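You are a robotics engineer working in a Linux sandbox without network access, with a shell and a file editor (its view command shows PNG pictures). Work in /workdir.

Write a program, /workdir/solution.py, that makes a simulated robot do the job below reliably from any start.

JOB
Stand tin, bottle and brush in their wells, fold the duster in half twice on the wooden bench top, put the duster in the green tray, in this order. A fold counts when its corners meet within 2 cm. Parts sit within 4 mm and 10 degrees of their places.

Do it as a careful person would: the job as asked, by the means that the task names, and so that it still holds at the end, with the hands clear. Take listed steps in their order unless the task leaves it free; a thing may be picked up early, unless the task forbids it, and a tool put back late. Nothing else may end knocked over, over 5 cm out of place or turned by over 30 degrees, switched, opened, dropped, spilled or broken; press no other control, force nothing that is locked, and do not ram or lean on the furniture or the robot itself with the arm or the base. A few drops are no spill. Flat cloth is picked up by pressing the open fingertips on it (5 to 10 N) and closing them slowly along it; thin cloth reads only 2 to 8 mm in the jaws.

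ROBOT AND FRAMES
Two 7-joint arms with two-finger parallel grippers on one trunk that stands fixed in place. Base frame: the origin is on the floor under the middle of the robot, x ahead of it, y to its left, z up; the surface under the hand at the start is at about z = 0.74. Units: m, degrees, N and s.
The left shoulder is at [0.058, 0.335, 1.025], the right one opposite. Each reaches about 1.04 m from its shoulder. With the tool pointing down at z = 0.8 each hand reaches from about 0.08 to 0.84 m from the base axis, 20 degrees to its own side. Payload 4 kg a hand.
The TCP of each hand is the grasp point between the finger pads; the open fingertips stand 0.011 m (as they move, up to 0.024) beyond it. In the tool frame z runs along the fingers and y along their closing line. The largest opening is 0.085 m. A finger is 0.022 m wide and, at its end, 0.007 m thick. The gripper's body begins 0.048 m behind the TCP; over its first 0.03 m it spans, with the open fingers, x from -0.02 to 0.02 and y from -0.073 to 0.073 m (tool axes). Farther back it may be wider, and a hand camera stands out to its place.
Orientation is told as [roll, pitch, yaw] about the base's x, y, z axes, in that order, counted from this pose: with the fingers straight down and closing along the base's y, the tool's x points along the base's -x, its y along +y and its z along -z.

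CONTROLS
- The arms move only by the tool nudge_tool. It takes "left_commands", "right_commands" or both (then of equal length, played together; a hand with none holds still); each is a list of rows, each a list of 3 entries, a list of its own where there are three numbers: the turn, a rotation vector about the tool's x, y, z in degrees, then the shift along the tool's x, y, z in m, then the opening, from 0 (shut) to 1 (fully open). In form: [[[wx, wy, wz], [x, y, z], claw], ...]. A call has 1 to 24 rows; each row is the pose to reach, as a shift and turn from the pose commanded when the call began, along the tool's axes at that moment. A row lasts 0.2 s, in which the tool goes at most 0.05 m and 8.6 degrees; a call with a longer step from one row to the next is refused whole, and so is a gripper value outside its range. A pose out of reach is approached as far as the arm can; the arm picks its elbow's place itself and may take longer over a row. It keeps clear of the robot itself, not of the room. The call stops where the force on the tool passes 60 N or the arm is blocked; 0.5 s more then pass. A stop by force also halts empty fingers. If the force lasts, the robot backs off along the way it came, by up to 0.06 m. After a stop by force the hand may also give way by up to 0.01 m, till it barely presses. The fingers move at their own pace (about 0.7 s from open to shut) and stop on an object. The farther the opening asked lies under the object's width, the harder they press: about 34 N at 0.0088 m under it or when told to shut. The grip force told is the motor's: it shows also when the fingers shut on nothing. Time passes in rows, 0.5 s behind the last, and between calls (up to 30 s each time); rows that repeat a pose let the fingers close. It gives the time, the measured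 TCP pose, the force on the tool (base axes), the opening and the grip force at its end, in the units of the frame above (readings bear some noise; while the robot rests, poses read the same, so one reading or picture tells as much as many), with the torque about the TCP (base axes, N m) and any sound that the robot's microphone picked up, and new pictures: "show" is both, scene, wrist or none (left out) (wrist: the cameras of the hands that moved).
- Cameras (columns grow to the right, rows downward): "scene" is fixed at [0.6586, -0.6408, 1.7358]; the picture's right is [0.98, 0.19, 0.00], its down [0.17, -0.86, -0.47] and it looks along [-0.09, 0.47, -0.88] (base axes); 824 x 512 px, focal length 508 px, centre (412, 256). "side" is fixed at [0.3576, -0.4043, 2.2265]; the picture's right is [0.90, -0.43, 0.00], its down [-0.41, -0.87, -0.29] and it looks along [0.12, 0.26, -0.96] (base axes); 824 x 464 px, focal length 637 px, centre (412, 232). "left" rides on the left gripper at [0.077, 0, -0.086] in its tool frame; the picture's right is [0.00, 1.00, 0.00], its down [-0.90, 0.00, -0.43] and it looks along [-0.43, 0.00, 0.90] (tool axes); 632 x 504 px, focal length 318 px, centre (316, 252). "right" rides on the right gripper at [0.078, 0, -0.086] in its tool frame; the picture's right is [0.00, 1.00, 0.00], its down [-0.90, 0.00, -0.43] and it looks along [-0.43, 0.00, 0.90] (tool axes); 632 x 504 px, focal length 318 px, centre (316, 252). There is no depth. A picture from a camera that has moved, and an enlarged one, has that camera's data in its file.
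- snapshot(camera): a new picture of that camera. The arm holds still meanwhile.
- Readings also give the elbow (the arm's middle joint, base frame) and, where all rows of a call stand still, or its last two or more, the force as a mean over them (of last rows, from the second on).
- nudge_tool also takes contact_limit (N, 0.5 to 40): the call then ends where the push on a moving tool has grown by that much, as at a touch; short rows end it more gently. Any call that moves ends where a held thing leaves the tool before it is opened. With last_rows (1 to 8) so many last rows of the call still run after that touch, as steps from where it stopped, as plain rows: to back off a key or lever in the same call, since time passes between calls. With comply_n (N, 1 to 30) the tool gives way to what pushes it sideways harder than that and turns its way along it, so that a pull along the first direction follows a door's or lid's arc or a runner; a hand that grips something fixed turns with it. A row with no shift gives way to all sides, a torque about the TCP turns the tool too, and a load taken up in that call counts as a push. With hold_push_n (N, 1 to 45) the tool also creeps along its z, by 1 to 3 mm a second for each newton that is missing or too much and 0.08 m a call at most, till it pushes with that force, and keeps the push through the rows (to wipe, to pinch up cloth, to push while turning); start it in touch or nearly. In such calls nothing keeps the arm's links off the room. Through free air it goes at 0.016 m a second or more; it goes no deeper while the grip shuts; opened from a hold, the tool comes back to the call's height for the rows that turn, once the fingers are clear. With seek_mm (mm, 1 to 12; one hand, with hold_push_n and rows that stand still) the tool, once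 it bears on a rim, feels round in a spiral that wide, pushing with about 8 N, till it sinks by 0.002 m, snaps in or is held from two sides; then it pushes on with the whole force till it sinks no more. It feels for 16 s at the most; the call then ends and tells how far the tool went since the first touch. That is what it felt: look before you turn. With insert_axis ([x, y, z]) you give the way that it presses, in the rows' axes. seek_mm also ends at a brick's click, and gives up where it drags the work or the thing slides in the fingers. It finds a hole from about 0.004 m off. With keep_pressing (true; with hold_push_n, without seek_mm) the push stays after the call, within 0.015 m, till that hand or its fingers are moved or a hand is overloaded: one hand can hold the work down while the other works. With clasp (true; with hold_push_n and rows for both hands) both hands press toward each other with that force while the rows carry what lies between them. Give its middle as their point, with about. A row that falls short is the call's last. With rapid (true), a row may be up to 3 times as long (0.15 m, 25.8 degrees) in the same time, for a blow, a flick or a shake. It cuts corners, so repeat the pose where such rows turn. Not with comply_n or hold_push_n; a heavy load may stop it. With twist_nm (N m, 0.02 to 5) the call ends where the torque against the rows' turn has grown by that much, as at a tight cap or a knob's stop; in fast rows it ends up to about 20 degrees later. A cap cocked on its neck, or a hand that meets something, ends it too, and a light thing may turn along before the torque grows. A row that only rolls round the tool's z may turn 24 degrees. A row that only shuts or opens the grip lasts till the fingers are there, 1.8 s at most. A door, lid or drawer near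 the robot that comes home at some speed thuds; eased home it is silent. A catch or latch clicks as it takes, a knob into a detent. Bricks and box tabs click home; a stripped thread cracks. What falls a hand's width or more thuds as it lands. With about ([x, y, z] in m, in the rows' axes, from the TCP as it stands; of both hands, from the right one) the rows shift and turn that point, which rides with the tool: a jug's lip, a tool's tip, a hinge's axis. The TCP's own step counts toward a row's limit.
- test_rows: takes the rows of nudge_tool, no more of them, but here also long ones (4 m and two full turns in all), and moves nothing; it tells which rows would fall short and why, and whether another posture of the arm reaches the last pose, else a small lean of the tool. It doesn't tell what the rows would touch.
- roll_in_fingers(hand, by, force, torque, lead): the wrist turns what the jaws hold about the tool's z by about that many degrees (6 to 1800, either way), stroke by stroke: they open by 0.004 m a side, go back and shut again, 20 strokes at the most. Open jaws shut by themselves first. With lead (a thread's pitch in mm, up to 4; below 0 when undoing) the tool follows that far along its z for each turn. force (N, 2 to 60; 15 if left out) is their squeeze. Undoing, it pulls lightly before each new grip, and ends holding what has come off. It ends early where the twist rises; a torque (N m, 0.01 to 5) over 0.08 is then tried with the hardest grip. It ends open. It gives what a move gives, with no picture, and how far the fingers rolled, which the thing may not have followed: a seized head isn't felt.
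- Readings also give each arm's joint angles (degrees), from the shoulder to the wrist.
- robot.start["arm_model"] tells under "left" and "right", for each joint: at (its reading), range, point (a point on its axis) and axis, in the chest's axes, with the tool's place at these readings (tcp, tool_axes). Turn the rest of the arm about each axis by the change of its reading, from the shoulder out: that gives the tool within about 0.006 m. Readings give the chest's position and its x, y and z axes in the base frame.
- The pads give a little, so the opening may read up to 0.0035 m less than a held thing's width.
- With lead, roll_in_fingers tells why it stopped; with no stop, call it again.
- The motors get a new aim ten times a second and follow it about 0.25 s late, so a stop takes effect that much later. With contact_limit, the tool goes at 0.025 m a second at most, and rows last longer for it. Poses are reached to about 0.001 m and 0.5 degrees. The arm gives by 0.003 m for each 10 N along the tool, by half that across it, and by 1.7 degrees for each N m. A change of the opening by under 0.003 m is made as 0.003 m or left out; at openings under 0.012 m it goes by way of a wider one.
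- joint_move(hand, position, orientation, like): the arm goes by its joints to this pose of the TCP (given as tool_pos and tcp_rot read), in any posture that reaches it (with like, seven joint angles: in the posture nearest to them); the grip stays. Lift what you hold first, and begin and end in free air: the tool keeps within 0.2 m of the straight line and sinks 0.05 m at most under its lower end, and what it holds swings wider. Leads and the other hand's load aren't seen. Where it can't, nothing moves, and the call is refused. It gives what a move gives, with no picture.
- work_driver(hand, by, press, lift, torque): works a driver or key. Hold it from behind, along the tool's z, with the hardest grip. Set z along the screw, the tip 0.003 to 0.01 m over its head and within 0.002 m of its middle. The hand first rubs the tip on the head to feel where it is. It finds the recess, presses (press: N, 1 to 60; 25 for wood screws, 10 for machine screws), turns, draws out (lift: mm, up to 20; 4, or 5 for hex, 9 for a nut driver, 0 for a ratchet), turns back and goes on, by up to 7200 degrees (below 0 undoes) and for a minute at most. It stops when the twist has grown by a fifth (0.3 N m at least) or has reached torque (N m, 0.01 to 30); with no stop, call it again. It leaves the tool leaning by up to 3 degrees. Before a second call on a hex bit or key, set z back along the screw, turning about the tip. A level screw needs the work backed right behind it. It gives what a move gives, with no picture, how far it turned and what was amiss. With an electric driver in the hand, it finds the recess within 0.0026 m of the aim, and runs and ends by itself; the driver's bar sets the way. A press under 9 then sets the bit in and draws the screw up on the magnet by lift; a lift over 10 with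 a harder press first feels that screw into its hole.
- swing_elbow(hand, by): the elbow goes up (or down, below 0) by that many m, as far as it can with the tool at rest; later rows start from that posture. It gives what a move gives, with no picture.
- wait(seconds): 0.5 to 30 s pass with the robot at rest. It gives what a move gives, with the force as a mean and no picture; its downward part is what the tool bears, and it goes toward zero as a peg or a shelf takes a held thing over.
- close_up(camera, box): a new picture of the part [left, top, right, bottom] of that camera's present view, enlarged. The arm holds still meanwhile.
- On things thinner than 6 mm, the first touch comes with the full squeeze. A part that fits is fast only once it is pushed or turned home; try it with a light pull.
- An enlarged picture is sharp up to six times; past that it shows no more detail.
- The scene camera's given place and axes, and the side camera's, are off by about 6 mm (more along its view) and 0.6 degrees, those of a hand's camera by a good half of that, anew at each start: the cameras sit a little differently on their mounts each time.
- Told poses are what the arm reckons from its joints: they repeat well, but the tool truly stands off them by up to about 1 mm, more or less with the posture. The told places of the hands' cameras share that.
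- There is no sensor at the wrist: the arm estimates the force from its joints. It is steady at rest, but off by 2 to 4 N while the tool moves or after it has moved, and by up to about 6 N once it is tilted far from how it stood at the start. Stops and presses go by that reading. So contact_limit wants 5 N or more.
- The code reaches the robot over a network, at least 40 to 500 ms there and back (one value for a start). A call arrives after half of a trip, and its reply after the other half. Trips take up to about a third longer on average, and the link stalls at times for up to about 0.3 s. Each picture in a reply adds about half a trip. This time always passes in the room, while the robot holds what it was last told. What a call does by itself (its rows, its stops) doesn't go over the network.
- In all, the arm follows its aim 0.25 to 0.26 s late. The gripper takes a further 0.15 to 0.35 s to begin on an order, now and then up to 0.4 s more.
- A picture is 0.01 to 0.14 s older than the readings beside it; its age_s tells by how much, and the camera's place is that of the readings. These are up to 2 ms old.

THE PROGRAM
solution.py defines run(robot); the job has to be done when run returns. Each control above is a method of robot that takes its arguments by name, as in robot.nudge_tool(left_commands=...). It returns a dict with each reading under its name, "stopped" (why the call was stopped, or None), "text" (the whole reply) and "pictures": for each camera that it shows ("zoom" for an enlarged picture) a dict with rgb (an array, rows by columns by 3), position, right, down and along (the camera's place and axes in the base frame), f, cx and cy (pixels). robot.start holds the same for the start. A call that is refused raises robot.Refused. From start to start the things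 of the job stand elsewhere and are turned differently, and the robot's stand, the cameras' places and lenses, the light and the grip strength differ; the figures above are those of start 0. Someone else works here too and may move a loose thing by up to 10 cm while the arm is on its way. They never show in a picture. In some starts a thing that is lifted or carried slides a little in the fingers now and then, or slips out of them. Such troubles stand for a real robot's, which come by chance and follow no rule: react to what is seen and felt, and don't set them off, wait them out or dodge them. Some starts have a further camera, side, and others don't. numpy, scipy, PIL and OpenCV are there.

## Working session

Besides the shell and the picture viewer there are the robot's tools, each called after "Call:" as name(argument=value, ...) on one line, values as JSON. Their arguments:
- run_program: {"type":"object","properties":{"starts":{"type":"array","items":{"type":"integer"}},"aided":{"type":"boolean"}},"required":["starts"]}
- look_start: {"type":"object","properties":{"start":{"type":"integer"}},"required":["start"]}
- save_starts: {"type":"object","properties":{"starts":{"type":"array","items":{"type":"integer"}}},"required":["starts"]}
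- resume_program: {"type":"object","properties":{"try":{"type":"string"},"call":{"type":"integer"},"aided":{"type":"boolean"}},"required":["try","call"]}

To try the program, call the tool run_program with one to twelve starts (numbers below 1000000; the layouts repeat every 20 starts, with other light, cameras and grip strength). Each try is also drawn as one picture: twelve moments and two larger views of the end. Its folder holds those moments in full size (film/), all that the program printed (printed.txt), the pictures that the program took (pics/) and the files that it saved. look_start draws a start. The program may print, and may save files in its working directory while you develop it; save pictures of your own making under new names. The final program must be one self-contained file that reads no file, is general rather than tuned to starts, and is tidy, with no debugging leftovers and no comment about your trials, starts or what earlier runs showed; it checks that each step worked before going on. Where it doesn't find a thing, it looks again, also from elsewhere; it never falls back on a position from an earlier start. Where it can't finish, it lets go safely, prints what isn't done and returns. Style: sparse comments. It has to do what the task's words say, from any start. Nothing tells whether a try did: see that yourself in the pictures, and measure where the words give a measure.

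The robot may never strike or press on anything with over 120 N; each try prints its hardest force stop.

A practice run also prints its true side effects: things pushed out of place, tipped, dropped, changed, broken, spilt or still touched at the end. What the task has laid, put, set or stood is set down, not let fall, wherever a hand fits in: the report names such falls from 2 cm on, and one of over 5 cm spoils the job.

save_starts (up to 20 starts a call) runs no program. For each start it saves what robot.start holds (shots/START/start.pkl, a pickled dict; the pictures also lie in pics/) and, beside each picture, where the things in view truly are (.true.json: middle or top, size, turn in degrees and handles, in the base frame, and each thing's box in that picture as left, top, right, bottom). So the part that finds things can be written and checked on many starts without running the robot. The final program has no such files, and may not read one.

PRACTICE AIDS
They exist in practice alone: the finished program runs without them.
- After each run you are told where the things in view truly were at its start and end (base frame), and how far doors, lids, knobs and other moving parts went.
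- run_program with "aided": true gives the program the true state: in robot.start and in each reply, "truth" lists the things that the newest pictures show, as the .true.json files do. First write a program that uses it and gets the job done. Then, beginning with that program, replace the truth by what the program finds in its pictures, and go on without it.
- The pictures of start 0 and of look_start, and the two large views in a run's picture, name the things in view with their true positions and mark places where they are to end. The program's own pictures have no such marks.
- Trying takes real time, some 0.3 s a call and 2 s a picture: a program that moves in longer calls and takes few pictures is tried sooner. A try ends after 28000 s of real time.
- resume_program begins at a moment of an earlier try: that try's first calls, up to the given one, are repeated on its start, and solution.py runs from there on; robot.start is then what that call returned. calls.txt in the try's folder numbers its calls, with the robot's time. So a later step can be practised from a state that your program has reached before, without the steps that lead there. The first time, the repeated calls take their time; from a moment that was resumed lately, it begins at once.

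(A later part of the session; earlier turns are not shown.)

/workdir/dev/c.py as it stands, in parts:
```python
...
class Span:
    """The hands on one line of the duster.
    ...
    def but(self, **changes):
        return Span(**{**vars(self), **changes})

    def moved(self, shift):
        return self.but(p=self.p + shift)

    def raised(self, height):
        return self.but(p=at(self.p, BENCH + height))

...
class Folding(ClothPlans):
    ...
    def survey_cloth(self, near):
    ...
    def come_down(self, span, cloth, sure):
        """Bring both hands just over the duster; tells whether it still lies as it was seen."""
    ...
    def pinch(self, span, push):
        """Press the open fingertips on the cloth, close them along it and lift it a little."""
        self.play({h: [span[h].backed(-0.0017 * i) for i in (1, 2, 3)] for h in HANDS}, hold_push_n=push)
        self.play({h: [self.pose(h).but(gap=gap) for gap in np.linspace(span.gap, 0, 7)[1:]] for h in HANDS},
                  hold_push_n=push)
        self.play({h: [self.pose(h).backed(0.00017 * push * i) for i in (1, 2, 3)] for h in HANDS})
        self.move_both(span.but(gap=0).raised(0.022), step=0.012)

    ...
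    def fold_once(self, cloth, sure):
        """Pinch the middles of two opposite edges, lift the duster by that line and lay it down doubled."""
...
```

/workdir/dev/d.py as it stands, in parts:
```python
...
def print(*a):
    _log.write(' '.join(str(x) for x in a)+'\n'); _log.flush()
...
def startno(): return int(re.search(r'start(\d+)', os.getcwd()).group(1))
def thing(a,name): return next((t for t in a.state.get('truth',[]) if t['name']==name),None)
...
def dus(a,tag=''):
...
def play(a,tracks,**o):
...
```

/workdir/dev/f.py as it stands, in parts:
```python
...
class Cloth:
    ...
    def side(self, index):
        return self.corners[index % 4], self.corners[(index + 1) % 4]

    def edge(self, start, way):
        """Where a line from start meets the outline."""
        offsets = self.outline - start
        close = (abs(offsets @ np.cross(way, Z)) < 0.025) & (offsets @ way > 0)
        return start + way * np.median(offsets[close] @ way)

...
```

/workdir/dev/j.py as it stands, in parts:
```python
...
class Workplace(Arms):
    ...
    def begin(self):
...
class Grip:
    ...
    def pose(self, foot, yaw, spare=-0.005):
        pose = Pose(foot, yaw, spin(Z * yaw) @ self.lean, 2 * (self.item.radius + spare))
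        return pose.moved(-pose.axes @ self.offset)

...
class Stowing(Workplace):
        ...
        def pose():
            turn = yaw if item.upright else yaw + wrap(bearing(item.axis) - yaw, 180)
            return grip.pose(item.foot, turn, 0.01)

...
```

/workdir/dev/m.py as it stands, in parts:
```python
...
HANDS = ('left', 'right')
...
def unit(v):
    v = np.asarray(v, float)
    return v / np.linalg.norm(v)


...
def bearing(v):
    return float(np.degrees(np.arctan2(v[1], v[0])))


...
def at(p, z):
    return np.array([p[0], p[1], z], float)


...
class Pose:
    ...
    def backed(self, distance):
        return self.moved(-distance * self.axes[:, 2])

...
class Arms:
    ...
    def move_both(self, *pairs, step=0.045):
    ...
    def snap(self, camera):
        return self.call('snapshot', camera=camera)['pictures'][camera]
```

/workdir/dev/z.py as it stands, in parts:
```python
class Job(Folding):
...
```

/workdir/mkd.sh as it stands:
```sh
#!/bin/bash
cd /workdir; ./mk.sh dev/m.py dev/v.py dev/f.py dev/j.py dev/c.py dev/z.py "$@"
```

View /workdir/v/m.png

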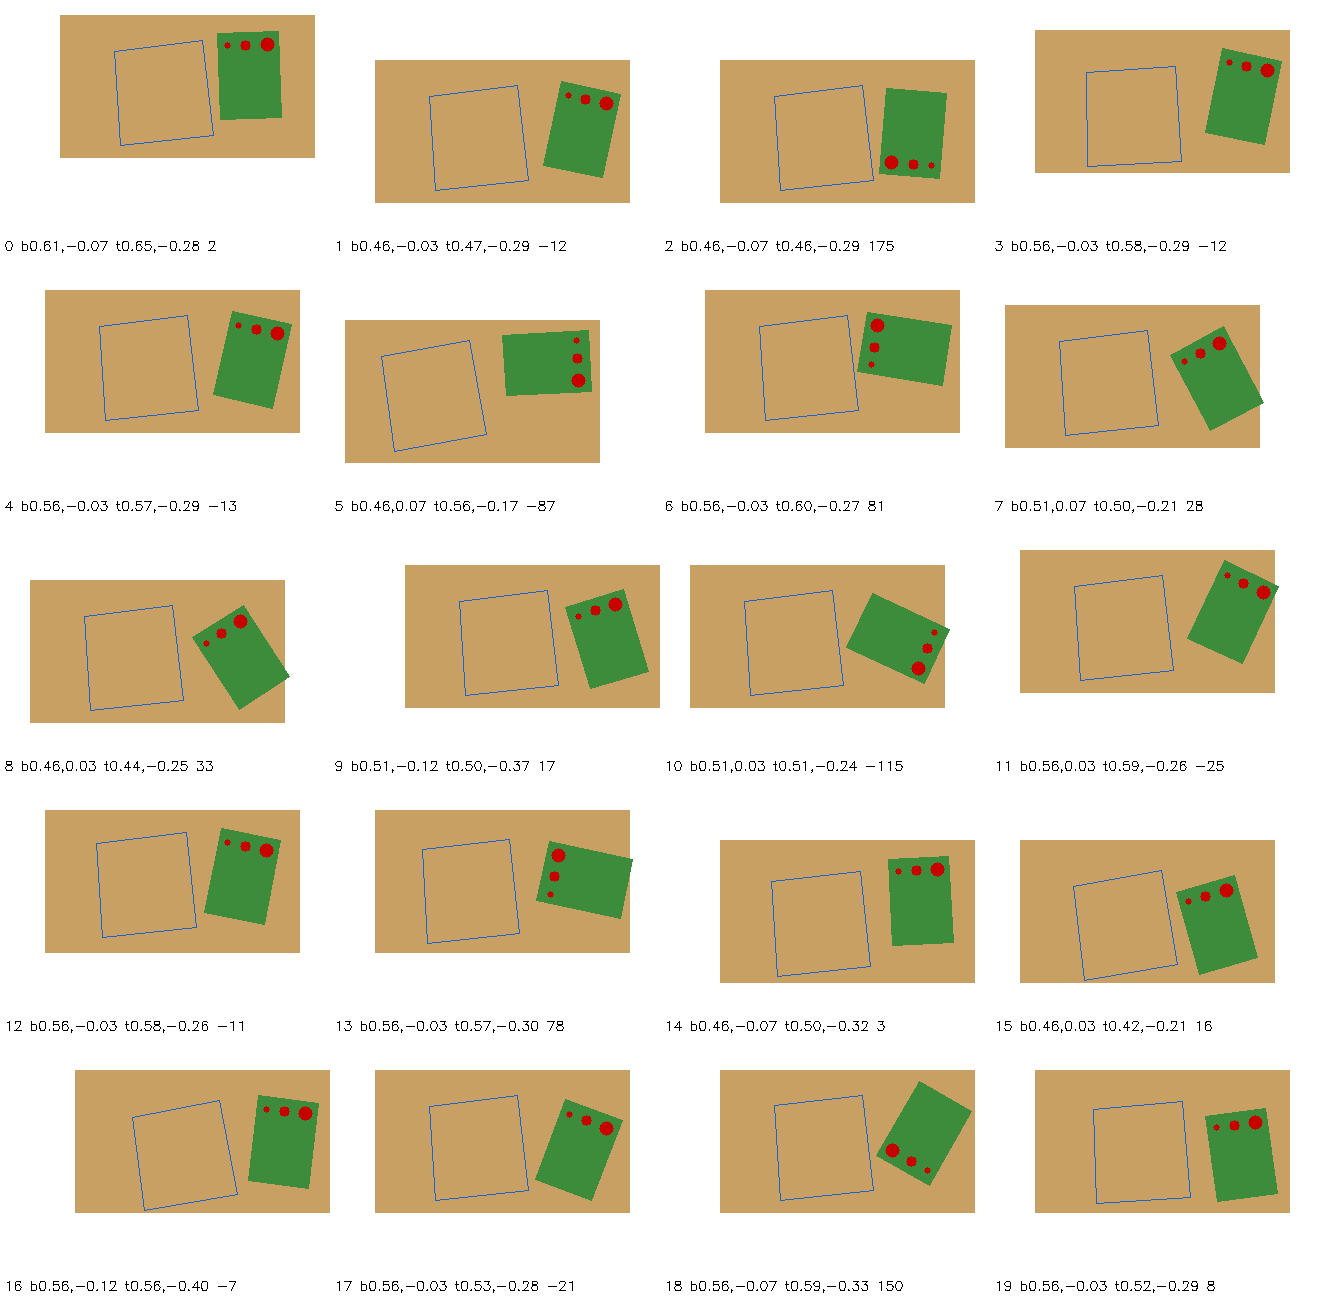

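```bash
cd /workdir; cat > dev/e14.py <<'E'

def smooth(a,span,push=6):
    a.move_both(span.but(gap=0).raised(0.014),step=0.012)
    a.move_both(span.but(gap=0.02).raised(0.014),span.but(gap=0.036).raised(0.012))
    s=span.but(gap=0.036).raised(0.012)
    a.play({h:[s[h].backed(-0.0017*i) for i in (1,2,3)] for h in HANDS},hold_push_n=push)
    a.play({h:[a.pose(h).but(gap=g) for g in np.linspace(0.042,0.08,7)] for h in HANDS},hold_push_n=push)
    a.move_both(span.but(gap=0.08).raised(0.03))
def run(robot):
  try:
    a=Job(robot); k=startno()//20%6
    bias,in0,in1,push,splay=V=[(2.5,21,23,9,(10,20)),(2.5,13,15,15,(10,20)),(5.5,8,23,9,(10,20)),(5.5,8,12,15,(10,20)),(5.5,12,30,9,(10,20)),(2.5,21,23,15,(10,20))][k]
    print('V',V)
    a.begin(); cloth=a.survey_cloth(a.cloth.centre)
    cloth.corners=cloth.corners-X*bias/1000
    spot=a.fold_once(cloth,True)
    cloth=a.survey_cloth(spot)
    middle = (np.mean(cloth.side(2), 0) + np.mean(cloth.side(0), 0)) / 2
    across = np.cross(unit(cloth.corners[3] - cloth.corners[2]), Z)
    loose, spine = cloth.edge(middle, -across) + across * in0/1000, cloth.edge(middle, across) - across * in1/1000
    span0 = Span((loose + spine) / 2, bearing(across), np.linalg.norm(spine - loose) / 2, (180, -180), splay, gap=0.04).raised(0.014)
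    a.come_down(span0,cloth,True); a.snap('scene')
    cm=lambda: at(np.mean(thing(a,'duster')['own_corners'][2:],0),0)
    c0=cm()
    for i in range(4):
        span=span0.moved(cm()-c0+Y*[0,0.006,-0.006,0.012][i])
        a.move_both(span.raised(0.03),span)
        a.pinch(span,push)
        if i==0: a.snap('right')
        smooth(a,span); dus(a,'smooth')
    a.snap('scene')
  except Exception: print(traceback.format_exc())
E
./mkd.sh dev/d.py dev/e14.py
```

```text
(no output)
```

Call:
run_program(starts=[12,32,52,72,92,112,19,39,59,79,99,119], aided=true)

```text
start 12: the program ran to its end; ended at 138 s after 69 calls; force stops 0; side effects: none; picture: runs/040_start12/film.png
truly, at the start (base frame, m): green tray middle [0.578, -0.259, 0.752], turned -11.0 degrees; polish tin middle [0.668, 0.288, 0.758], turned -98.0 degrees; oil bottle middle [0.441, 0.335, 0.789], turned 40.0 degrees; track brush middle [0.632, 0.363, 0.783], turned 88.0 degrees; duster middle [0.549, 0.067, 0.742], its own corners [[0.375, 0.207, 0.741], [0.407, -0.104, 0.741], [0.724, -0.07, 0.742], [0.689, 0.227, 0.741]], 98% lying open; wooden bench top top [0.562, -0.025, 0.74], turned 90.0 degrees; green tray top [0.539, -0.251, 0.744], turned -11.0 degrees; guide block middle [0.545, 0.455, 0.751], turned -90.0 degrees; guide block middle [0.615, 0.455, 0.751], turned -90.0 degrees; sash stile middle [0.615, 0.53, 0.8], turned -180.0 degrees; sash roller middle [0.52, 0.54, 0.758], turned -90.0 degrees; sash stile middle [0.615, 0.615, 0.8], turned -180.0 degrees; dust seal middle [0.44, 0.625, 0.752], turned -90.0 degrees; sash roller middle [0.52, 0.625, 0.758], turned -90.0 degrees
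truly, at the end (base frame, m): green tray middle [0.578, -0.259, 0.752], turned -11.0 degrees; polish tin middle [0.668, 0.288, 0.758], turned -98.0 degrees; oil bottle middle [0.441, 0.335, 0.789], turned 40.0 degrees; track brush middle [0.632, 0.363, 0.783], turned 88.0 degrees; duster middle [0.486, 0.06, 0.742], its own corners [[0.4, 0.206, 0.741], [0.413, -0.094, 0.742], [0.418, -0.1, 0.741], [0.416, 0.215, 0.741]], 50% lying open; wooden bench top top [0.562, -0.025, 0.74], turned 90.0 degrees; green tray top [0.539, -0.251, 0.744], turned -11.0 degrees; guide block middle [0.545, 0.455, 0.751], turned -90.0 degrees; guide block middle [0.615, 0.455, 0.751], turned -90.0 degrees
truly, parts that move: brown card box right front ear turns from 90 (shut) to 0 (open) degrees: -0 at the start, -0 to -0 on the way, -0 at the end; brown card box inner wall turns from 90 (shut) to 0 (open) degrees: -0 at the start, -0 to -0 on the way, -0 at the end; brown card box wall top turns from 90 (shut) to 0 (open) degrees: -0 at the start, -0 to -0 on the way, -0 at the end; brown card box front wall turns from 90 (shut) to 0 (open) degrees: -0 at the start, -0 to -0 on the way, -0 at the end; brown card box right side turns from 90 (shut) to 0 (open) degrees: 0 at the start, 0 to 0 on the way, 0 at the end; brown card box left front ear turns from 90 (shut) to 0 (open) degrees: -0 at the start, -0 to -0 on the way, -0 at the end

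start 32: the program ran to its end; ended at 146 s after 67 calls; force stops 0; side effects: none; picture: runs/040_start32/film.png
truly, at the start (base frame, m): green tray middle [0.578, -0.258, 0.752], turned -11.0 degrees; polish tin middle [0.668, 0.288, 0.758], turned -98.0 degrees; oil bottle middle [0.441, 0.335, 0.789], turned 40.0 degrees; track brush middle [0.632, 0.363, 0.783], turned 88.0 degrees; duster middle [0.549, 0.067, 0.742], its own corners [[0.375, 0.207, 0.741], [0.407, -0.104, 0.741], [0.724, -0.069, 0.742], [0.689, 0.227, 0.741]], 98% lying open; wooden bench top top [0.562, -0.025, 0.74], turned 90.0 degrees; green tray top [0.539, -0.251, 0.744], turned -11.0 degrees; guide block middle [0.545, 0.455, 0.751], turned -90.0 degrees; guide block middle [0.615, 0.455, 0.751], turned -90.0 degrees; sash stile middle [0.615, 0.53, 0.8], turned -180.0 degrees; rivet carton middle [0.56, -0.51, 0.748], turned 0.0 degrees; roller carton middle [0.425, -0.51, 0.75], turned 0.0 degrees; sash roller middle [0.52, 0.54, 0.758], turned -90.0 degrees
truly, at the end (base frame, m): green tray middle [0.578, -0.258, 0.752], turned -11.0 degrees; polish tin middle [0.668, 0.288, 0.758], turned -98.0 degrees; oil bottle middle [0.441, 0.335, 0.789], turned 40.0 degrees; track brush middle [0.632, 0.363, 0.783], turned 88.0 degrees; duster middle [0.483, 0.061, 0.742], its own corners [[0.408, 0.219, 0.742], [0.407, -0.097, 0.742], [0.408, -0.098, 0.741], [0.413, 0.217, 0.741]], 52% lying open; wooden bench top top [0.562, -0.025, 0.74], turned 90.0 degrees; green tray top [0.539, -0.251, 0.744], turned -11.0 degrees; guide block middle [0.545, 0.455, 0.751], turned -90.0 degrees; guide block middle [0.615, 0.455, 0.751], turned -90.0 degrees
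truly, parts that move: brown card box right front ear turns from 90 (shut) to 0 (open) degrees: -0 at the start, -0 to -0 on the way, -0 at the end; brown card box inner wall turns from 90 (shut) to 0 (open) degrees: -0 at the start, -0 to -0 on the way, -0 at the end; brown card box wall top turns from 90 (shut) to 0 (open) degrees: -0 at the start, -0 to -0 on the way, -0 at the end; brown card box front wall turns from 90 (shut) to 0 (open) degrees: -0 at the start, -0 to -0 on the way, -0 at the end; brown card box right side turns from 90 (shut) to 0 (open) degrees: 0 at the start, 0 to 0 on the way, 0 at the end; brown card box left front ear turns from 90 (shut) to 0 (open) degrees: -0 at the start, -0 to -0 on the way, -0 at the end

start 52: the program ran to its end; ended at 147 s after 67 calls; force stops 0; side effects: none; picture: runs/040_start52/film.png
truly, at the start (base frame, m): green tray middle [0.578, -0.258, 0.752], turned -11.0 degrees; polish tin middle [0.668, 0.288, 0.758], turned -98.0 degrees; oil bottle middle [0.441, 0.335, 0.789], turned 40.0 degrees; track brush middle [0.632, 0.363, 0.783], turned 88.0 degrees; duster middle [0.549, 0.067, 0.742], its own corners [[0.375, 0.207, 0.741], [0.407, -0.104, 0.741], [0.724, -0.069, 0.742], [0.689, 0.227, 0.741]], 98% lying open; wooden bench top top [0.562, -0.025, 0.74], turned 90.0 degrees; green tray top [0.539, -0.251, 0.744], turned -11.0 degrees; guide block middle [0.545, 0.455, 0.751], turned -90.0 degrees; guide block middle [0.615, 0.455, 0.751], turned -90.0 degrees; sash stile middle [0.615, 0.53, 0.8], turned -180.0 degrees; sash roller middle [0.52, 0.54, 0.758], turned -90.0 degrees; sash stile middle [0.615, 0.615, 0.8], turned -180.0 degrees
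truly, at the end (base frame, m): green tray middle [0.578, -0.258, 0.752], turned -11.0 degrees; polish tin middle [0.668, 0.288, 0.758], turned -98.0 degrees; oil bottle middle [0.441, 0.335, 0.789], turned 40.0 degrees; track brush middle [0.632, 0.363, 0.783], turned 88.0 degrees; duster middle [0.5, 0.077, 0.743], its own corners [[0.396, 0.202, 0.741], [0.423, -0.067, 0.741], [0.43, -0.079, 0.741], [0.428, 0.229, 0.741]], 50% lying open; wooden bench top top [0.562, -0.025, 0.74], turned 90.0 degrees; green tray top [0.539, -0.251, 0.744], turned -11.0 degrees; guide block middle [0.545, 0.455, 0.751], turned -90.0 degrees; guide block middle [0.615, 0.455, 0.751], turned -90.0 degrees; sash stile middle [0.615, 0.53, 0.8], turned -180.0 degrees; sash roller middle [0.52, 0.54, 0.758], turned -90.0 degrees
truly, parts that move: brown card box right front ear turns from 90 (shut) to 0 (open) degrees: -0 at the start, -0 to -0 on the way, -0 at the end; brown card box inner wall turns from 90 (shut) to 0 (open) degrees: -0 at the start, -0 to -0 on the way, -0 at the end; brown card box wall top turns from 90 (shut) to 0 (open) degrees: -0 at the start, -0 to -0 on the way, -0 at the end; brown card box front wall turns from 90 (shut) to 0 (open) degrees: -0 at the start, -0 to -0 on the way, -0 at the end; brown card box right side turns from 90 (shut) to 0 (open) degrees: 0 at the start, 0 to 0 on the way, 0 at the end; brown card box left front ear turns from 90 (shut) to 0 (open) degrees: -0 at the start, -0 to -0 on the way, -0 at the end

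start 72: the program ran to its end; ended at 137 s after 67 calls; force stops 0; side effects: none; picture: runs/040_start72/film.png
truly, at the start (base frame, m): green tray middle [0.578, -0.259, 0.752], turned -11.0 degrees; polish tin middle [0.668, 0.288, 0.758], turned -98.0 degrees; oil bottle middle [0.441, 0.335, 0.789], turned 40.0 degrees; track brush middle [0.632, 0.363, 0.783], turned 88.0 degrees; duster middle [0.549, 0.067, 0.742], its own corners [[0.375, 0.207, 0.741], [0.407, -0.104, 0.741], [0.724, -0.07, 0.742], [0.689, 0.227, 0.741]], 98% lying open; wooden bench top top [0.562, -0.025, 0.74], turned 90.0 degrees; green tray top [0.539, -0.251, 0.744], turned -11.0 degrees; guide block middle [0.545, 0.455, 0.751], turned -90.0 degrees; guide block middle [0.615, 0.455, 0.751], turned -90.0 degrees; sash stile middle [0.615, 0.53, 0.8], turned -180.0 degrees; sash roller middle [0.52, 0.54, 0.758], turned -90.0 degrees
truly, at the end (base frame, m): green tray middle [0.578, -0.259, 0.752], turned -11.0 degrees; polish tin middle [0.668, 0.288, 0.758], turned -98.0 degrees; oil bottle middle [0.441, 0.335, 0.789], turned 40.0 degrees; track brush middle [0.632, 0.363, 0.783], turned 88.0 degrees; duster middle [0.491, 0.086, 0.743], its own corners [[0.419, 0.235, 0.742], [0.408, -0.055, 0.741], [0.439, -0.067, 0.741], [0.436, 0.227, 0.741]], 47% lying open; wooden bench top top [0.562, -0.025, 0.74], turned 90.0 degrees; green tray top [0.539, -0.251, 0.744], turned -11.0 degrees; guide block middle [0.545, 0.455, 0.751], turned -90.0 degrees; guide block middle [0.615, 0.455, 0.751], turned -90.0 degrees; sash stile middle [0.615, 0.53, 0.8], turned -180.0 degrees; sash roller middle [0.52, 0.54, 0.758], turned -90.0 degrees
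truly, parts that move: brown card box right front ear turns from 90 (shut) to 0 (open) degrees: -0 at the start, -0 to -0 on the way, -0 at the end; brown card box inner wall turns from 90 (shut) to 0 (open) degrees: -0 at the start, -0 to -0 on the way, -0 at the end; brown card box wall top turns from 90 (shut) to 0 (open) degrees: -0 at the start, -0 to -0 on the way, -0 at the end; brown card box front wall turns from 90 (shut) to 0 (open) degrees: -0 at the start, -0 to -0 on the way, -0 at the end; brown card box right side turns from 90 (shut) to 0 (open) degrees: 0 at the start, 0 to 0 on the way, 0 at the end; brown card box left front ear turns from 90 (shut) to 0 (open) degrees: -0 at the start, -0 to -0 on the way, -0 at the end

start 92: the program ran to its end; ended at 154 s after 67 calls; force stops 0; side effects: none; picture: runs/040_start92/film.png
truly, at the start (base frame, m): green tray middle [0.578, -0.258, 0.752], turned -11.0 degrees; polish tin middle [0.668, 0.288, 0.758], turned -98.0 degrees; oil bottle middle [0.441, 0.335, 0.789], turned 40.0 degrees; track brush middle [0.632, 0.363, 0.783], turned 88.0 degrees; duster middle [0.549, 0.067, 0.742], its own corners [[0.375, 0.207, 0.741], [0.407, -0.104, 0.741], [0.724, -0.069, 0.742], [0.689, 0.227, 0.741]], 98% lying open; wooden bench top top [0.562, -0.025, 0.74], turned 90.0 degrees; green tray top [0.539, -0.251, 0.744], turned -11.0 degrees; guide block middle [0.545, 0.455, 0.751], turned -90.0 degrees; guide block middle [0.615, 0.455, 0.751], turned -90.0 degrees; rivet carton middle [0.56, -0.51, 0.748], turned 0.0 degrees; roller carton middle [0.425, -0.51, 0.75], turned 0.0 degrees; sash stile middle [0.615, 0.53, 0.8], turned -180.0 degrees; sash roller middle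 [0.52, 0.54, 0.758], turned -90.0 degrees
truly, at the end (base frame, m): green tray middle [0.578, -0.258, 0.752], turned -11.0 degrees; polish tin middle [0.668, 0.288, 0.758], turned -98.0 degrees; oil bottle middle [0.441, 0.335, 0.789], turned 40.0 degrees; track brush middle [0.632, 0.363, 0.783], turned 88.0 degrees; duster middle [0.486, 0.082, 0.742], its own corners [[0.412, 0.235, 0.741], [0.403, -0.069, 0.743], [0.403, -0.069, 0.741], [0.433, 0.248, 0.741]], 50% lying open; wooden bench top top [0.562, -0.025, 0.74], turned 90.0 degrees; green tray top [0.539, -0.251, 0.744], turned -11.0 degrees; guide block middle [0.545, 0.455, 0.751], turned -90.0 degrees; guide block middle [0.615, 0.455, 0.751], turned -90.0 degrees; sash stile middle [0.615, 0.53, 0.8], turned -180.0 degrees; sash roller middle [0.52, 0.54, 0.758], turned -90.0 degrees
truly, parts that move: brown card box right front ear turns from 90 (shut) to 0 (open) degrees: -0 at the start, -0 to -0 on the way, -0 at the end; brown card box inner wall turns from 90 (shut) to 0 (open) degrees: -0 at the start, -0 to -0 on the way, -0 at the end; brown card box wall top turns from 90 (shut) to 0 (open) degrees: -0 at the start, -0 to -0 on the way, -0 at the end; brown card box front wall turns from 90 (shut) to 0 (open) degrees: -0 at the start, -0 to -0 on the way, -0 at the end; brown card box right side turns from 90 (shut) to 0 (open) degrees: 0 at the start, 0 to 0 on the way, 0 at the end; brown card box left front ear turns from 90 (shut) to 0 (open) degrees: -0 at the start, -0 to -0 on the way, -0 at the end

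start 112: the program ran to its end; ended at 172 s after 69 calls; force stops 0; side effects: none; picture: runs/040_start112/film.png
truly, at the start (base frame, m): green tray middle [0.578, -0.259, 0.752], turned -11.0 degrees; polish tin middle [0.668, 0.288, 0.758], turned -98.0 degrees; oil bottle middle [0.441, 0.335, 0.789], turned 40.0 degrees; track brush middle [0.632, 0.363, 0.783], turned 88.0 degrees; duster middle [0.549, 0.067, 0.742], its own corners [[0.375, 0.207, 0.741], [0.407, -0.104, 0.741], [0.724, -0.07, 0.742], [0.689, 0.227, 0.741]], 98% lying open; wooden bench top top [0.562, -0.025, 0.74], turned 90.0 degrees; green tray top [0.539, -0.251, 0.744], turned -11.0 degrees; guide block middle [0.545, 0.455, 0.751], turned -90.0 degrees; guide block middle [0.615, 0.455, 0.751], turned -90.0 degrees; sash stile middle [0.615, 0.53, 0.8], turned -180.0 degrees; sash roller middle [0.52, 0.54, 0.758], turned -90.0 degrees; sash stile middle [0.615, 0.615, 0.8], turned -180.0 degrees
truly, at the end (base frame, m): green tray middle [0.578, -0.259, 0.752], turned -11.0 degrees; polish tin middle [0.668, 0.288, 0.758], turned -98.0 degrees; oil bottle middle [0.441, 0.335, 0.789], turned 40.0 degrees; track brush middle [0.632, 0.363, 0.783], turned 88.0 degrees; duster middle [0.492, 0.052, 0.742], its own corners [[0.399, 0.198, 0.743], [0.436, -0.113, 0.743], [0.437, -0.115, 0.741], [0.406, 0.201, 0.741]], 50% lying open; wooden bench top top [0.562, -0.025, 0.74], turned 90.0 degrees; green tray top [0.539, -0.251, 0.744], turned -11.0 degrees; guide block middle [0.545, 0.455, 0.751], turned -90.0 degrees; guide block middle [0.615, 0.455, 0.751], turned -90.0 degrees
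truly, parts that move: brown card box right front ear turns from 90 (shut) to 0 (open) degrees: -0 at the start, -0 to -0 on the way, -0 at the end; brown card box inner wall turns from 90 (shut) to 0 (open) degrees: -0 at the start, -0 to -0 on the way, -0 at the end; brown card box wall top turns from 90 (shut) to 0 (open) degrees: -0 at the start, -0 to -0 on the way, -0 at the end; brown card box front wall turns from 90 (shut) to 0 (open) degrees: -0 at the start, -0 to -0 on the way, -0 at the end; brown card box right side turns from 90 (shut) to 0 (open) degrees: 0 at the start, 0 to 0 on the way, 0 at the end; brown card box left front ear turns from 90 (shut) to 0 (open) degrees: -0 at the start, -0 to -0 on the way, -0 at the end

start 19: the program ran to its end; ended at 130 s after 67 calls; force stops 0; side effects: none; picture: runs/040_start19/film.png
truly, at the start (base frame, m): green tray middle [0.517, -0.289, 0.752], turned 8.0 degrees; polish tin middle [0.737, 0.274, 0.758], turned -163.0 degrees; oil bottle middle [0.587, 0.302, 0.789], turned 70.0 degrees; track brush middle [0.746, 0.182, 0.783], turned 177.0 degrees; duster middle [0.524, 0.049, 0.742], its own corners [[0.355, 0.195, 0.741], [0.376, -0.117, 0.741], [0.694, -0.093, 0.742], [0.669, 0.204, 0.741]], 98% lying open; wooden bench top top [0.562, -0.025, 0.74], turned 90.0 degrees; green tray top [0.478, -0.295, 0.744], turned 8.0 degrees; guide block middle [0.545, 0.455, 0.751], turned -90.0 degrees; rivet carton middle [0.56, -0.51, 0.748], turned 0.0 degrees; guide block middle [0.615, 0.455, 0.751], turned -90.0 degrees; roller carton middle [0.425, -0.51, 0.75], turned 0.0 degrees; sash stile middle [0.615, 0.53, 0.8], turned -180.0 degrees
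truly, at the end (base frame, m): green tray middle [0.517, -0.289, 0.752], turned 8.0 degrees; polish tin middle [0.737, 0.274, 0.758], turned -163.0 degrees; oil bottle middle [0.587, 0.302, 0.789], turned 70.0 degrees; track brush middle [0.746, 0.182, 0.783], turned 177.0 degrees; duster middle [0.472, 0.041, 0.743], its own corners [[0.397, 0.19, 0.741], [0.397, -0.112, 0.742], [0.395, -0.11, 0.741], [0.422, 0.201, 0.741]], 49% lying open; wooden bench top top [0.562, -0.025, 0.74], turned 90.0 degrees; green tray top [0.478, -0.295, 0.744], turned 8.0 degrees; guide block middle [0.545, 0.455, 0.751], turned -90.0 degrees; guide block middle [0.615, 0.455, 0.751], turned -90.0 degrees
truly, parts that move: brown card box right front ear turns from 90 (shut) to 0 (open) degrees: -0 at the start, -0 to -0 on the way, -0 at the end; brown card box inner wall turns from 90 (shut) to 0 (open) degrees: -0 at the start, -0 to -0 on the way, -0 at the end; brown card box wall top turns from 90 (shut) to 0 (open) degrees: -0 at the start, -0 to -0 on the way, -0 at the end; brown card box front wall turns from 90 (shut) to 0 (open) degrees: -0 at the start, -0 to -0 on the way, -0 at the end; brown card box right side turns from 90 (shut) to 0 (open) degrees: 0 at the start, 0 to 0 on the way, 0 at the end; brown card box left front ear turns from 90 (shut) to 0 (open) degrees: -0 at the start, -0 to -0 on the way, -0 at the end

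start 39: the program ran to its end; ended at 156 s after 67 calls; force stops 0; side effects: none; picture: runs/040_start39/film.png
truly, at the start (base frame, m): green tray middle [0.517, -0.289, 0.752], turned 8.0 degrees; polish tin middle [0.737, 0.274, 0.758], turned -163.0 degrees; oil bottle middle [0.587, 0.302, 0.789], turned 70.0 degrees; track brush middle [0.746, 0.182, 0.783], turned 177.0 degrees; duster middle [0.524, 0.049, 0.742], its own corners [[0.355, 0.195, 0.741], [0.376, -0.117, 0.741], [0.694, -0.093, 0.742], [0.669, 0.204, 0.741]], 98% lying open; wooden bench top top [0.562, -0.025, 0.74], turned 90.0 degrees; green tray top [0.478, -0.295, 0.744], turned 8.0 degrees; guide block middle [0.545, 0.455, 0.751], turned -90.0 degrees; guide block middle [0.615, 0.455, 0.751], turned -90.0 degrees; sash stile middle [0.615, 0.53, 0.8], turned -180.0 degrees; sash roller middle [0.52, 0.54, 0.758], turned -90.0 degrees; rivet carton middle [0.56, -0.51, 0.748], turned 0.0 degrees; roller carton middle [0.425, -0.51, 0.75], turned 0.0 degrees
truly, at the end (base frame, m): green tray middle [0.517, -0.289, 0.752], turned 8.0 degrees; polish tin middle [0.737, 0.274, 0.758], turned -163.0 degrees; oil bottle middle [0.587, 0.302, 0.789], turned 70.0 degrees; track brush middle [0.746, 0.182, 0.783], turned 177.0 degrees; duster middle [0.472, 0.054, 0.743], its own corners [[0.401, 0.203, 0.741], [0.408, -0.107, 0.742], [0.404, -0.1, 0.741], [0.417, 0.214, 0.741]], 48% lying open; wooden bench top top [0.562, -0.025, 0.74], turned 90.0 degrees; green tray top [0.478, -0.295, 0.744], turned 8.0 degrees; guide block middle [0.545, 0.455, 0.751], turned -90.0 degrees; guide block middle [0.615, 0.455, 0.751], turned -90.0 degrees
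truly, parts that move: brown card box right front ear turns from 90 (shut) to 0 (open) degrees: -0 at the start, -0 to -0 on the way, -0 at the end; brown card box inner wall turns from 90 (shut) to 0 (open) degrees: -0 at the start, -0 to -0 on the way, -0 at the end; brown card box wall top turns from 90 (shut) to 0 (open) degrees: -0 at the start, -0 to -0 on the way, -0 at the end; brown card box front wall turns from 90 (shut) to 0 (open) degrees: -0 at the start, -0 to -0 on the way, -0 at the end; brown card box right side turns from 90 (shut) to 0 (open) degrees: 0 at the start, 0 to 0 on the way, 0 at the end; brown card box left front ear turns from 90 (shut) to 0 (open) degrees: -0 at the start, -0 to -0 on the way, -0 at the end

start 59: the program ran to its end; ended at 135 s after 67 calls; force stops 0; side effects: none; picture: runs/040_start59/film.png
truly, at the start (base frame, m): green tray middle [0.517, -0.289, 0.752], turned 8.0 degrees; polish tin middle [0.737, 0.274, 0.758], turned -163.0 degrees; oil bottle middle [0.587, 0.302, 0.789], turned 70.0 degrees; track brush middle [0.746, 0.182, 0.783], turned 177.0 degrees; duster middle [0.524, 0.049, 0.742], its own corners [[0.355, 0.195, 0.741], [0.376, -0.117, 0.741], [0.694, -0.093, 0.742], [0.669, 0.204, 0.741]], 98% lying open; wooden bench top top [0.562, -0.025, 0.74], turned 90.0 degrees; green tray top [0.478, -0.295, 0.744], turned 8.0 degrees; guide block middle [0.545, 0.455, 0.751], turned -90.0 degrees; guide block middle [0.615, 0.455, 0.751], turned -90.0 degrees; sash stile middle [0.615, 0.53, 0.8], turned -180.0 degrees; sash roller middle [0.52, 0.54, 0.758], turned -90.0 degrees; rivet carton middle [0.56, -0.51, 0.748], turned 0.0 degrees; roller carton middle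 [0.425, -0.51, 0.75], turned 0.0 degrees; sash stile middle [0.615, 0.615, 0.8], turned -180.0 degrees
truly, at the end (base frame, m): green tray middle [0.517, -0.289, 0.752], turned 8.0 degrees; polish tin middle [0.737, 0.274, 0.758], turned -163.0 degrees; oil bottle middle [0.587, 0.302, 0.789], turned 70.0 degrees; track brush middle [0.746, 0.182, 0.783], turned 177.0 degrees; duster middle [0.488, 0.053, 0.742], its own corners [[0.4, 0.194, 0.741], [0.407, -0.092, 0.743], [0.408, -0.097, 0.741], [0.43, 0.22, 0.741]], 51% lying open; wooden bench top top [0.562, -0.025, 0.74], turned 90.0 degrees; green tray top [0.478, -0.295, 0.744], turned 8.0 degrees; guide block middle [0.545, 0.455, 0.751], turned -90.0 degrees; guide block middle [0.615, 0.455, 0.751], turned -90.0 degrees
truly, parts that move: brown card box right front ear turns from 90 (shut) to 0 (open) degrees: -0 at the start, -0 to -0 on the way, -0 at the end; brown card box inner wall turns from 90 (shut) to 0 (open) degrees: -0 at the start, -0 to -0 on the way, -0 at the end; brown card box wall top turns from 90 (shut) to 0 (open) degrees: -0 at the start, -0 to -0 on the way, -0 at the end; brown card box front wall turns from 90 (shut) to 0 (open) degrees: -0 at the start, -0 to -0 on the way, -0 at the end; brown card box right side turns from 90 (shut) to 0 (open) degrees: 0 at the start, 0 to 0 on the way, 0 at the end; brown card box left front ear turns from 90 (shut) to 0 (open) degrees: -0 at the start, -0 to -0 on the way, -0 at the end

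start 79: the program ran to its end; ended at 145 s after 67 calls; force stops 0; side effects: none; picture: runs/040_start79/film.png
truly, at the start (base frame, m): green tray middle [0.517, -0.289, 0.752], turned 8.0 degrees; polish tin middle [0.737, 0.274, 0.758], turned -163.0 degrees; oil bottle middle [0.587, 0.302, 0.789], turned 70.0 degrees; track brush middle [0.746, 0.182, 0.783], turned 177.0 degrees; duster middle [0.524, 0.049, 0.742], its own corners [[0.355, 0.195, 0.741], [0.376, -0.117, 0.741], [0.694, -0.093, 0.742], [0.669, 0.204, 0.741]], 98% lying open; wooden bench top top [0.562, -0.025, 0.74], turned 90.0 degrees; green tray top [0.478, -0.295, 0.744], turned 8.0 degrees; rivet carton middle [0.56, -0.51, 0.748], turned 0.0 degrees; roller carton middle [0.425, -0.51, 0.75], turned 0.0 degrees; guide block middle [0.545, 0.455, 0.751], turned -90.0 degrees
truly, at the end (base frame, m): green tray middle [0.517, -0.289, 0.752], turned 8.0 degrees; polish tin middle [0.737, 0.274, 0.758], turned -163.0 degrees; oil bottle middle [0.587, 0.302, 0.789], turned 70.0 degrees; track brush middle [0.746, 0.182, 0.783], turned 177.0 degrees; duster middle [0.457, 0.071, 0.744], its own corners [[0.384, 0.212, 0.742], [0.388, -0.075, 0.742], [0.396, -0.087, 0.741], [0.4, 0.226, 0.741]], 47% lying open; wooden bench top top [0.562, -0.025, 0.74], turned 90.0 degrees; green tray top [0.478, -0.295, 0.744], turned 8.0 degrees; guide block middle [0.545, 0.455, 0.751], turned -90.0 degrees; guide block middle [0.615, 0.455, 0.751], turned -90.0 degrees
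truly, parts that move: brown card box right front ear turns from 90 (shut) to 0 (open) degrees: -0 at the start, -0 to -0 on the way, -0 at the end; brown card box inner wall turns from 90 (shut) to 0 (open) degrees: -0 at the start, -0 to -0 on the way, -0 at the end; brown card box wall top turns from 90 (shut) to 0 (open) degrees: -0 at the start, -0 to -0 on the way, -0 at the end; brown card box front wall turns from 90 (shut) to 0 (open) degrees: -0 at the start, -0 to -0 on the way, -0 at the end; brown card box right side turns from 90 (shut) to 0 (open) degrees: 0 at the start, 0 to 0 on the way, 0 at the end; brown card box left front ear turns from 90 (shut) to 0 (open) degrees: -0 at the start, -0 to -0 on the way, -0 at the end

start 99: the program ran to its end; ended at 148 s after 67 calls; force stops 0; side effects: none; picture: runs/040_start99/film.png
truly, at the start (base frame, m): green tray middle [0.517, -0.289, 0.752], turned 8.0 degrees; polish tin middle [0.737, 0.274, 0.758], turned -163.0 degrees; oil bottle middle [0.587, 0.302, 0.789], turned 70.0 degrees; track brush middle [0.746, 0.182, 0.783], turned 177.0 degrees; duster middle [0.524, 0.049, 0.742], its own corners [[0.355, 0.195, 0.741], [0.376, -0.117, 0.741], [0.694, -0.093, 0.742], [0.669, 0.204, 0.741]], 98% lying open; wooden bench top top [0.562, -0.025, 0.74], turned 90.0 degrees; green tray top [0.478, -0.295, 0.744], turned 8.0 degrees; guide block middle [0.545, 0.455, 0.751], turned -90.0 degrees; guide block middle [0.615, 0.455, 0.751], turned -90.0 degrees; sash stile middle [0.615, 0.53, 0.8], turned -180.0 degrees; sash roller middle [0.52, 0.54, 0.758], turned -90.0 degrees; rivet carton middle [0.56, -0.51, 0.748], turned 0.0 degrees; roller carton middle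 [0.425, -0.51, 0.75], turned 0.0 degrees
truly, at the end (base frame, m): green tray middle [0.517, -0.289, 0.752], turned 8.0 degrees; polish tin middle [0.737, 0.274, 0.758], turned -163.0 degrees; oil bottle middle [0.587, 0.302, 0.789], turned 70.0 degrees; track brush middle [0.746, 0.182, 0.783], turned 177.0 degrees; duster middle [0.488, 0.042, 0.745], its own corners [[0.425, 0.178, 0.743], [0.397, -0.081, 0.743], [0.398, -0.092, 0.741], [0.425, 0.177, 0.741]], 45% lying open; wooden bench top top [0.562, -0.025, 0.74], turned 90.0 degrees; green tray top [0.478, -0.295, 0.744], turned 8.0 degrees; guide block middle [0.545, 0.455, 0.751], turned -90.0 degrees; guide block middle [0.615, 0.455, 0.751], turned -90.0 degrees
truly, parts that move: brown card box right front ear turns from 90 (shut) to 0 (open) degrees: -0 at the start, -0 to -0 on the way, -0 at the end; brown card box inner wall turns from 90 (shut) to 0 (open) degrees: -0 at the start, -0 to -0 on the way, -0 at the end; brown card box wall top turns from 90 (shut) to 0 (open) degrees: -0 at the start, -0 to -0 on the way, -0 at the end; brown card box front wall turns from 90 (shut) to 0 (open) degrees: -0 at the start, -0 to -0 on the way, -0 at the end; brown card box right side turns from 90 (shut) to 0 (open) degrees: 0 at the start, 0 to 0 on the way, 0 at the end; brown card box left front ear turns from 90 (shut) to 0 (open) degrees: -0 at the start, -0 to -0 on the way, -0 at the end

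start 119: the program ran to its end; ended at 126 s after 67 calls; force stops 0; side effects: none; picture: runs/040_start119/film.png
truly, at the start (base frame, m): green tray middle [0.517, -0.289, 0.752], turned 8.0 degrees; polish tin middle [0.737, 0.274, 0.758], turned -163.0 degrees; oil bottle middle [0.587, 0.302, 0.789], turned 70.0 degrees; track brush middle [0.746, 0.182, 0.783], turned 177.0 degrees; duster middle [0.524, 0.049, 0.742], its own corners [[0.355, 0.195, 0.741], [0.376, -0.117, 0.741], [0.694, -0.093, 0.742], [0.669, 0.204, 0.741]], 98% lying open; wooden bench top top [0.562, -0.025, 0.74], turned 90.0 degrees; green tray top [0.478, -0.295, 0.744], turned 8.0 degrees; guide block middle [0.545, 0.455, 0.751], turned -90.0 degrees; guide block middle [0.615, 0.455, 0.751], turned -90.0 degrees; sash stile middle [0.615, 0.53, 0.8], turned -180.0 degrees; sash roller middle [0.52, 0.54, 0.758], turned -90.0 degrees
truly, at the end (base frame, m): green tray middle [0.517, -0.289, 0.752], turned 8.0 degrees; polish tin middle [0.737, 0.274, 0.758], turned -163.0 degrees; oil bottle middle [0.587, 0.302, 0.789], turned 70.0 degrees; track brush middle [0.746, 0.182, 0.783], turned 177.0 degrees; duster middle [0.478, 0.03, 0.742], its own corners [[0.427, 0.179, 0.741], [0.363, -0.093, 0.742], [0.366, -0.097, 0.741], [0.453, 0.203, 0.741]], 50% lying open; wooden bench top top [0.562, -0.025, 0.74], turned 90.0 degrees; green tray top [0.478, -0.295, 0.744], turned 8.0 degrees; guide block middle [0.545, 0.455, 0.751], turned -90.0 degrees; guide block middle [0.615, 0.455, 0.751], turned -90.0 degrees
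truly, parts that move: brown card box right front ear turns from 90 (shut) to 0 (open) degrees: -0 at the start, -0 to -0 on the way, -0 at the end; brown card box inner wall turns from 90 (shut) to 0 (open) degrees: -0 at the start, -0 to -0 on the way, -0 at the end; brown card box wall top turns from 90 (shut) to 0 (open) degrees: -0 at the start, -0 to -0 on the way, -0 at the end; brown card box front wall turns from 90 (shut) to 0 (open) degrees: -0 at the start, -0 to -0 on the way, -0 at the end; brown card box right side turns from 90 (shut) to 0 (open) degrees: 0 at the start, 0 to 0 on the way, 0 at the end; brown card box left front ear turns from 90 (shut) to 0 (open) degrees: -0 at the start, -0 to -0 on the way, -0 at the end
```

```bash
cd /workdir; for s in 12 19 32 39 52 59 72 79 92 99 112 119; do echo "== $s $(head -1 runs/040_start$s/log.txt)"; grep -e 'folds 1' -e 'pinch.*0-3' -e smooth -e Error runs/040_start$s/log.txt | sed -e 's/^[0-9]*s //' -e 's/seen.*folds 1/seen/' -e 's/smooth w[0-9./]*/      sm/' -e 's/0-3//' -e 's/1-2//' -e 's/len //' | paste - - | cut -c1-150; done
```

```text
== 12 V (2.5, 21, 23, 9, (10, 20))
seen top9 (-7 2 1) (-3 0 1) 319 317	pinch w3.6/4.8 top39 (-7 -1 1) (-1 0 2) 283 284
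      sm top11 (-7 1 1) (-2 0 2) 316 315	pinch w6.9/5.1 top34 (-7 0 1) (-1 -1 2) 285 284
      sm top10 (-7 0 1) (-1 -1 2) 317 316	pinch w3.3/4.8 top29 (-7 3 1) (0 -2 2) 289 284
      sm top14 (-7 3 1) (-1 -2 2) 317 312	pinch w3.9/3.9 top36 (-16 -10 0) (-5 7 1) 265 281
      sm top19 (-16 -9 0) (-5 6 1) 300 315	
== 19 V (2.5, 21, 23, 9, (10, 20))
seen top11 (-8 0 1) (-2 0 2) 318 318	pinch w2.1/2.3 top35 (-18 -13 0) (0 0 2) 279 293
      sm top17 (-17 -12 0) (0 0 2) 304 317	pinch w3.6/2.3 top36 (-28 -20 0) (0 -1 2) 276 297
      sm top17 (-26 -16 0) (1 -1 1) 301 318	pinch w3.6/4.7 top35 (-23 -15 0) (2 -3 1) 255 270
      sm top19 (-25 -14 0) (2 -3 1) 295 309	pinch w2.9/3.9 top39 (-22 -12 0) (1 -2 1) 263 274
      sm top19 (-25 -11 0) (2 -2 1) 302 312	
== 32 V (2.5, 13, 15, 15, (10, 20))
seen top12 (-7 2 1) (-3 1 2) 319 318	pinch w4.0/3.2 top34 (-7 0 1) (-1 -1 2) 280 279
      sm top14 (-7 0 1) (-1 -1 2) 315 314	pinch w3.2/2.9 top34 (-8 -2 2) (-2 2 1) 273 278
      sm top13 (-8 1 1) (0 -3 2) 316 313	pinch w7.6/7.6 top31 (-4 5 2) (-1 2 1) 286 283
      sm top10 (-5 4 2) (-1 1 1) 318 315	pinch w3.2/4.9 top35 (-5 1 1) (-1 1 1) 280 280
      sm top10 (-5 2 1) (-1 1 1) 316 315	
== 39 V (2.5, 13, 15, 15, (10, 20))
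seen top11 (-9 1 1) (-2 0 1) 318 317	pinch w6.4/4.0 top34 (-8 1 1) (-1 0 2) 283 282
      sm top8 (-7 2 1) (-2 0 2) 317 315	pinch w2.4/4.0 top35 (-18 -15 0) (-1 0 2) 265 281
      sm top20 (-18 -9 0) (2 -5 1) 312 317	pinch w2.8/2.4 top36 (-18 -11 0) (1 -4 1) 272 281
      sm top23 (-19 -11 0) (5 -11 1) 312 314	pinch w2.4/2.8 top40 (-15 -14 0) (4 -8 1) 269 276
      sm top29 (-16 -11 0) (4 -7 1) 310 314	
== 52 V (5.5, 8, 23, 9, (10, 20))
seen top11 (-7 4 1) (-6 2 0) 318 316	pinch w4.4/2.3 top38 (-10 -3 0) (-4 3 0) 280 286
      sm top17 (-10 -2 0) (-4 3 0) 305 310	pinch w3.6/2.3 top35 (-15 -10 0) (-19 24 0) 275 309
      sm top21 (-15 -10 0) (-13 19 0) 290 319	pinch w2.9/2.9 top42 (-32 -23 0) (-11 14 0) 245 283
      sm top28 (-27 -19 0) (-6 6 0) 278 304	pinch w2.1/2.3 top29 (-44 -37 0) (-8 11 0) 252 297
      sm top21 (-32 -27 0) (-7 12 0) 270 308	
== 59 V (5.5, 8, 23, 9, (10, 20))
seen top11 (-4 3 2) (-1 -1 2) 318 314	pinch w2.3/2.3 top35 (-11 -4 2) (-1 2 1) 278 284
      sm top17 (-12 -5 2) (0 -1 2) 310 314	pinch w2.9/2.3 top31 (-24 -21 0) (1 0 2) 274 295
      sm top18 (-24 -20 0) (0 0 2) 298 318	pinch w3.6/2.3 top35 (-33 -28 0) (1 -1 2) 273 298
      sm top16 (-27 -25 0) (1 -1 2) 296 318	pinch w3.6/2.9 top34 (-34 -34 0) (-2 6 2) 265 303
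      sm top17 (-30 -26 0) (-1 5 2) 286 318	
== 72 V (5.5, 8, 12, 15, (10, 20))
pinch w2.1/8.0 top35 (-2 17 6) (-33 14 0) 288 284	      sm top20 (-2 17 3) (-32 16 0) 309 307
pinch w2.3/4.4 top34 (-5 15 9) (-33 21 0) 274 279	      sm top20 (-4 17 6) (-33 19 0) 308 310
pinch w3.2/2.1 top36 (-11 10 4) (-34 17 0) 283 289	      sm top21 (-14 8 2) (-28 11 0) 289 291
pinch w5.5/0.0 top30 (-14 9 3) (-31 11 0) 280 281	      sm top20 (-17 8 1) (-31 12 0) 290 294
== 79 V (5.5, 8, 12, 15, (10, 20))
seen top8 (-7 0 1) (0 -1 2) 318 317	pinch w4.4/2.7 top35 (-6 -1 1) (0 0 2) 281 282
      sm top8 (-8 -2 1) (1 -2 1) 316 316	pinch w2.1/2.7 top32 (-17 -19 2) (-1 3 1) 260 282
      sm top18 (-19 -19 1) (-2 2 1) 289 310	pinch w2.3/3.6 top35 (-14 -16 0) (-7 17 1) 245 278
      sm top23 (-15 -13 1) (-8 14 1) 288 315	pinch w2.7/2.7 top47 (-14 -17 1) (-10 14 1) 248 278
      sm top30 (-16 -14 1) (-8 12 1) 287 313	
== 92 V (5.5, 12, 30, 9, (10, 20))
seen top5 (-6 4 1) (-1 -3 2) 319 312	pinch w4.0/2.4 top37 (-10 -3 0) (-2 0 2) 279 282
      sm top14 (-10 -3 0) (-1 -1 2) 315 317	pinch w2.4/2.4 top34 (-22 -18 0) (-1 1 1) 262 282
      sm top16 (-23 -17 0) (0 0 2) 298 316	pinch w9.6/3.2 top37 (-24 -22 0) (0 0 2) 259 281
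      sm top22 (-25 -22 0) (0 0 2) 290 313	pinch w3.2/2.4 top38 (-27 -19 0) (0 0 2) 280 302
      sm top16 (-21 -13 0) (0 0 2) 304 318	
== 99 V (5.5, 12, 30, 9, (10, 20))
seen top19 (15 9 2) (0 7 2) 319 316	pinch w2.8/0.0 top41 (16 7 2) (1 7 2) 295 293
      sm top22 (16 9 2) (1 10 2) 291 290	pinch w4.4/3.2 top46 (3 1 1) (-1 10 2) 245 253
      sm top40 (1 2 1) (-1 12 2) 267 277	pinch w10.0/4.8 top53 (2 2 1) (-3 18 1) 232 247
      sm top36 (1 2 1) (-2 13 2) 254 265	pinch w6.8/3.2 top50 (0 1 2) (-1 11 2) 243 253
      sm top39 (0 1 2) (-1 11 2) 261 270	
== 112 V (2.5, 21, 23, 15, (10, 20))
seen top13 (-9 0 1) (-5 1 1) 318 319	pinch w5.5/6.7 top32 (-9 -1 1) (-2 -1 2) 285 285
      sm top10 (-8 0 1) (-2 -1 2) 316 315	pinch w4.5/2.0 top34 (-10 -3 2) (-3 7 1) 280 290
      sm top15 (-10 -4 2) (-1 4 1) 307 315	pinch w2.0/3.2 top30 (-9 -3 2) (0 4 2) 271 277
      sm top17 (-8 1 1) (0 2 2) 313 313	pinch w2.7/3.2 top34 (-6 -1 1) (-1 3 2) 278 282
      sm top13 (-7 -3 2) (-1 2 2) 313 318	
== 119 V (2.5, 21, 23, 15, (10, 20))
seen top6 (-6 2 1) (-3 1 1) 318 317	pinch w6.0/6.5 top33 (-6 1 1) (-2 1 1) 285 285
      sm top6 (-7 1 1) (-2 1 1) 318 318	pinch w2.0/2.5 top29 (-15 -15 1) (-2 1 2) 267 284
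      sm top17 (-11 -6 2) (-2 0 2) 307 315	pinch w2.7/2.7 top41 (-7 -9 2) (-2 0 2) 268 278
      sm top16 (-9 -7 2) (-2 0 2) 305 314	pinch w2.5/2.7 top32 (-23 -23 1) (-2 5 1) 270 303
      sm top18 (-26 -24 0) (-3 4 1) 279 312	
```

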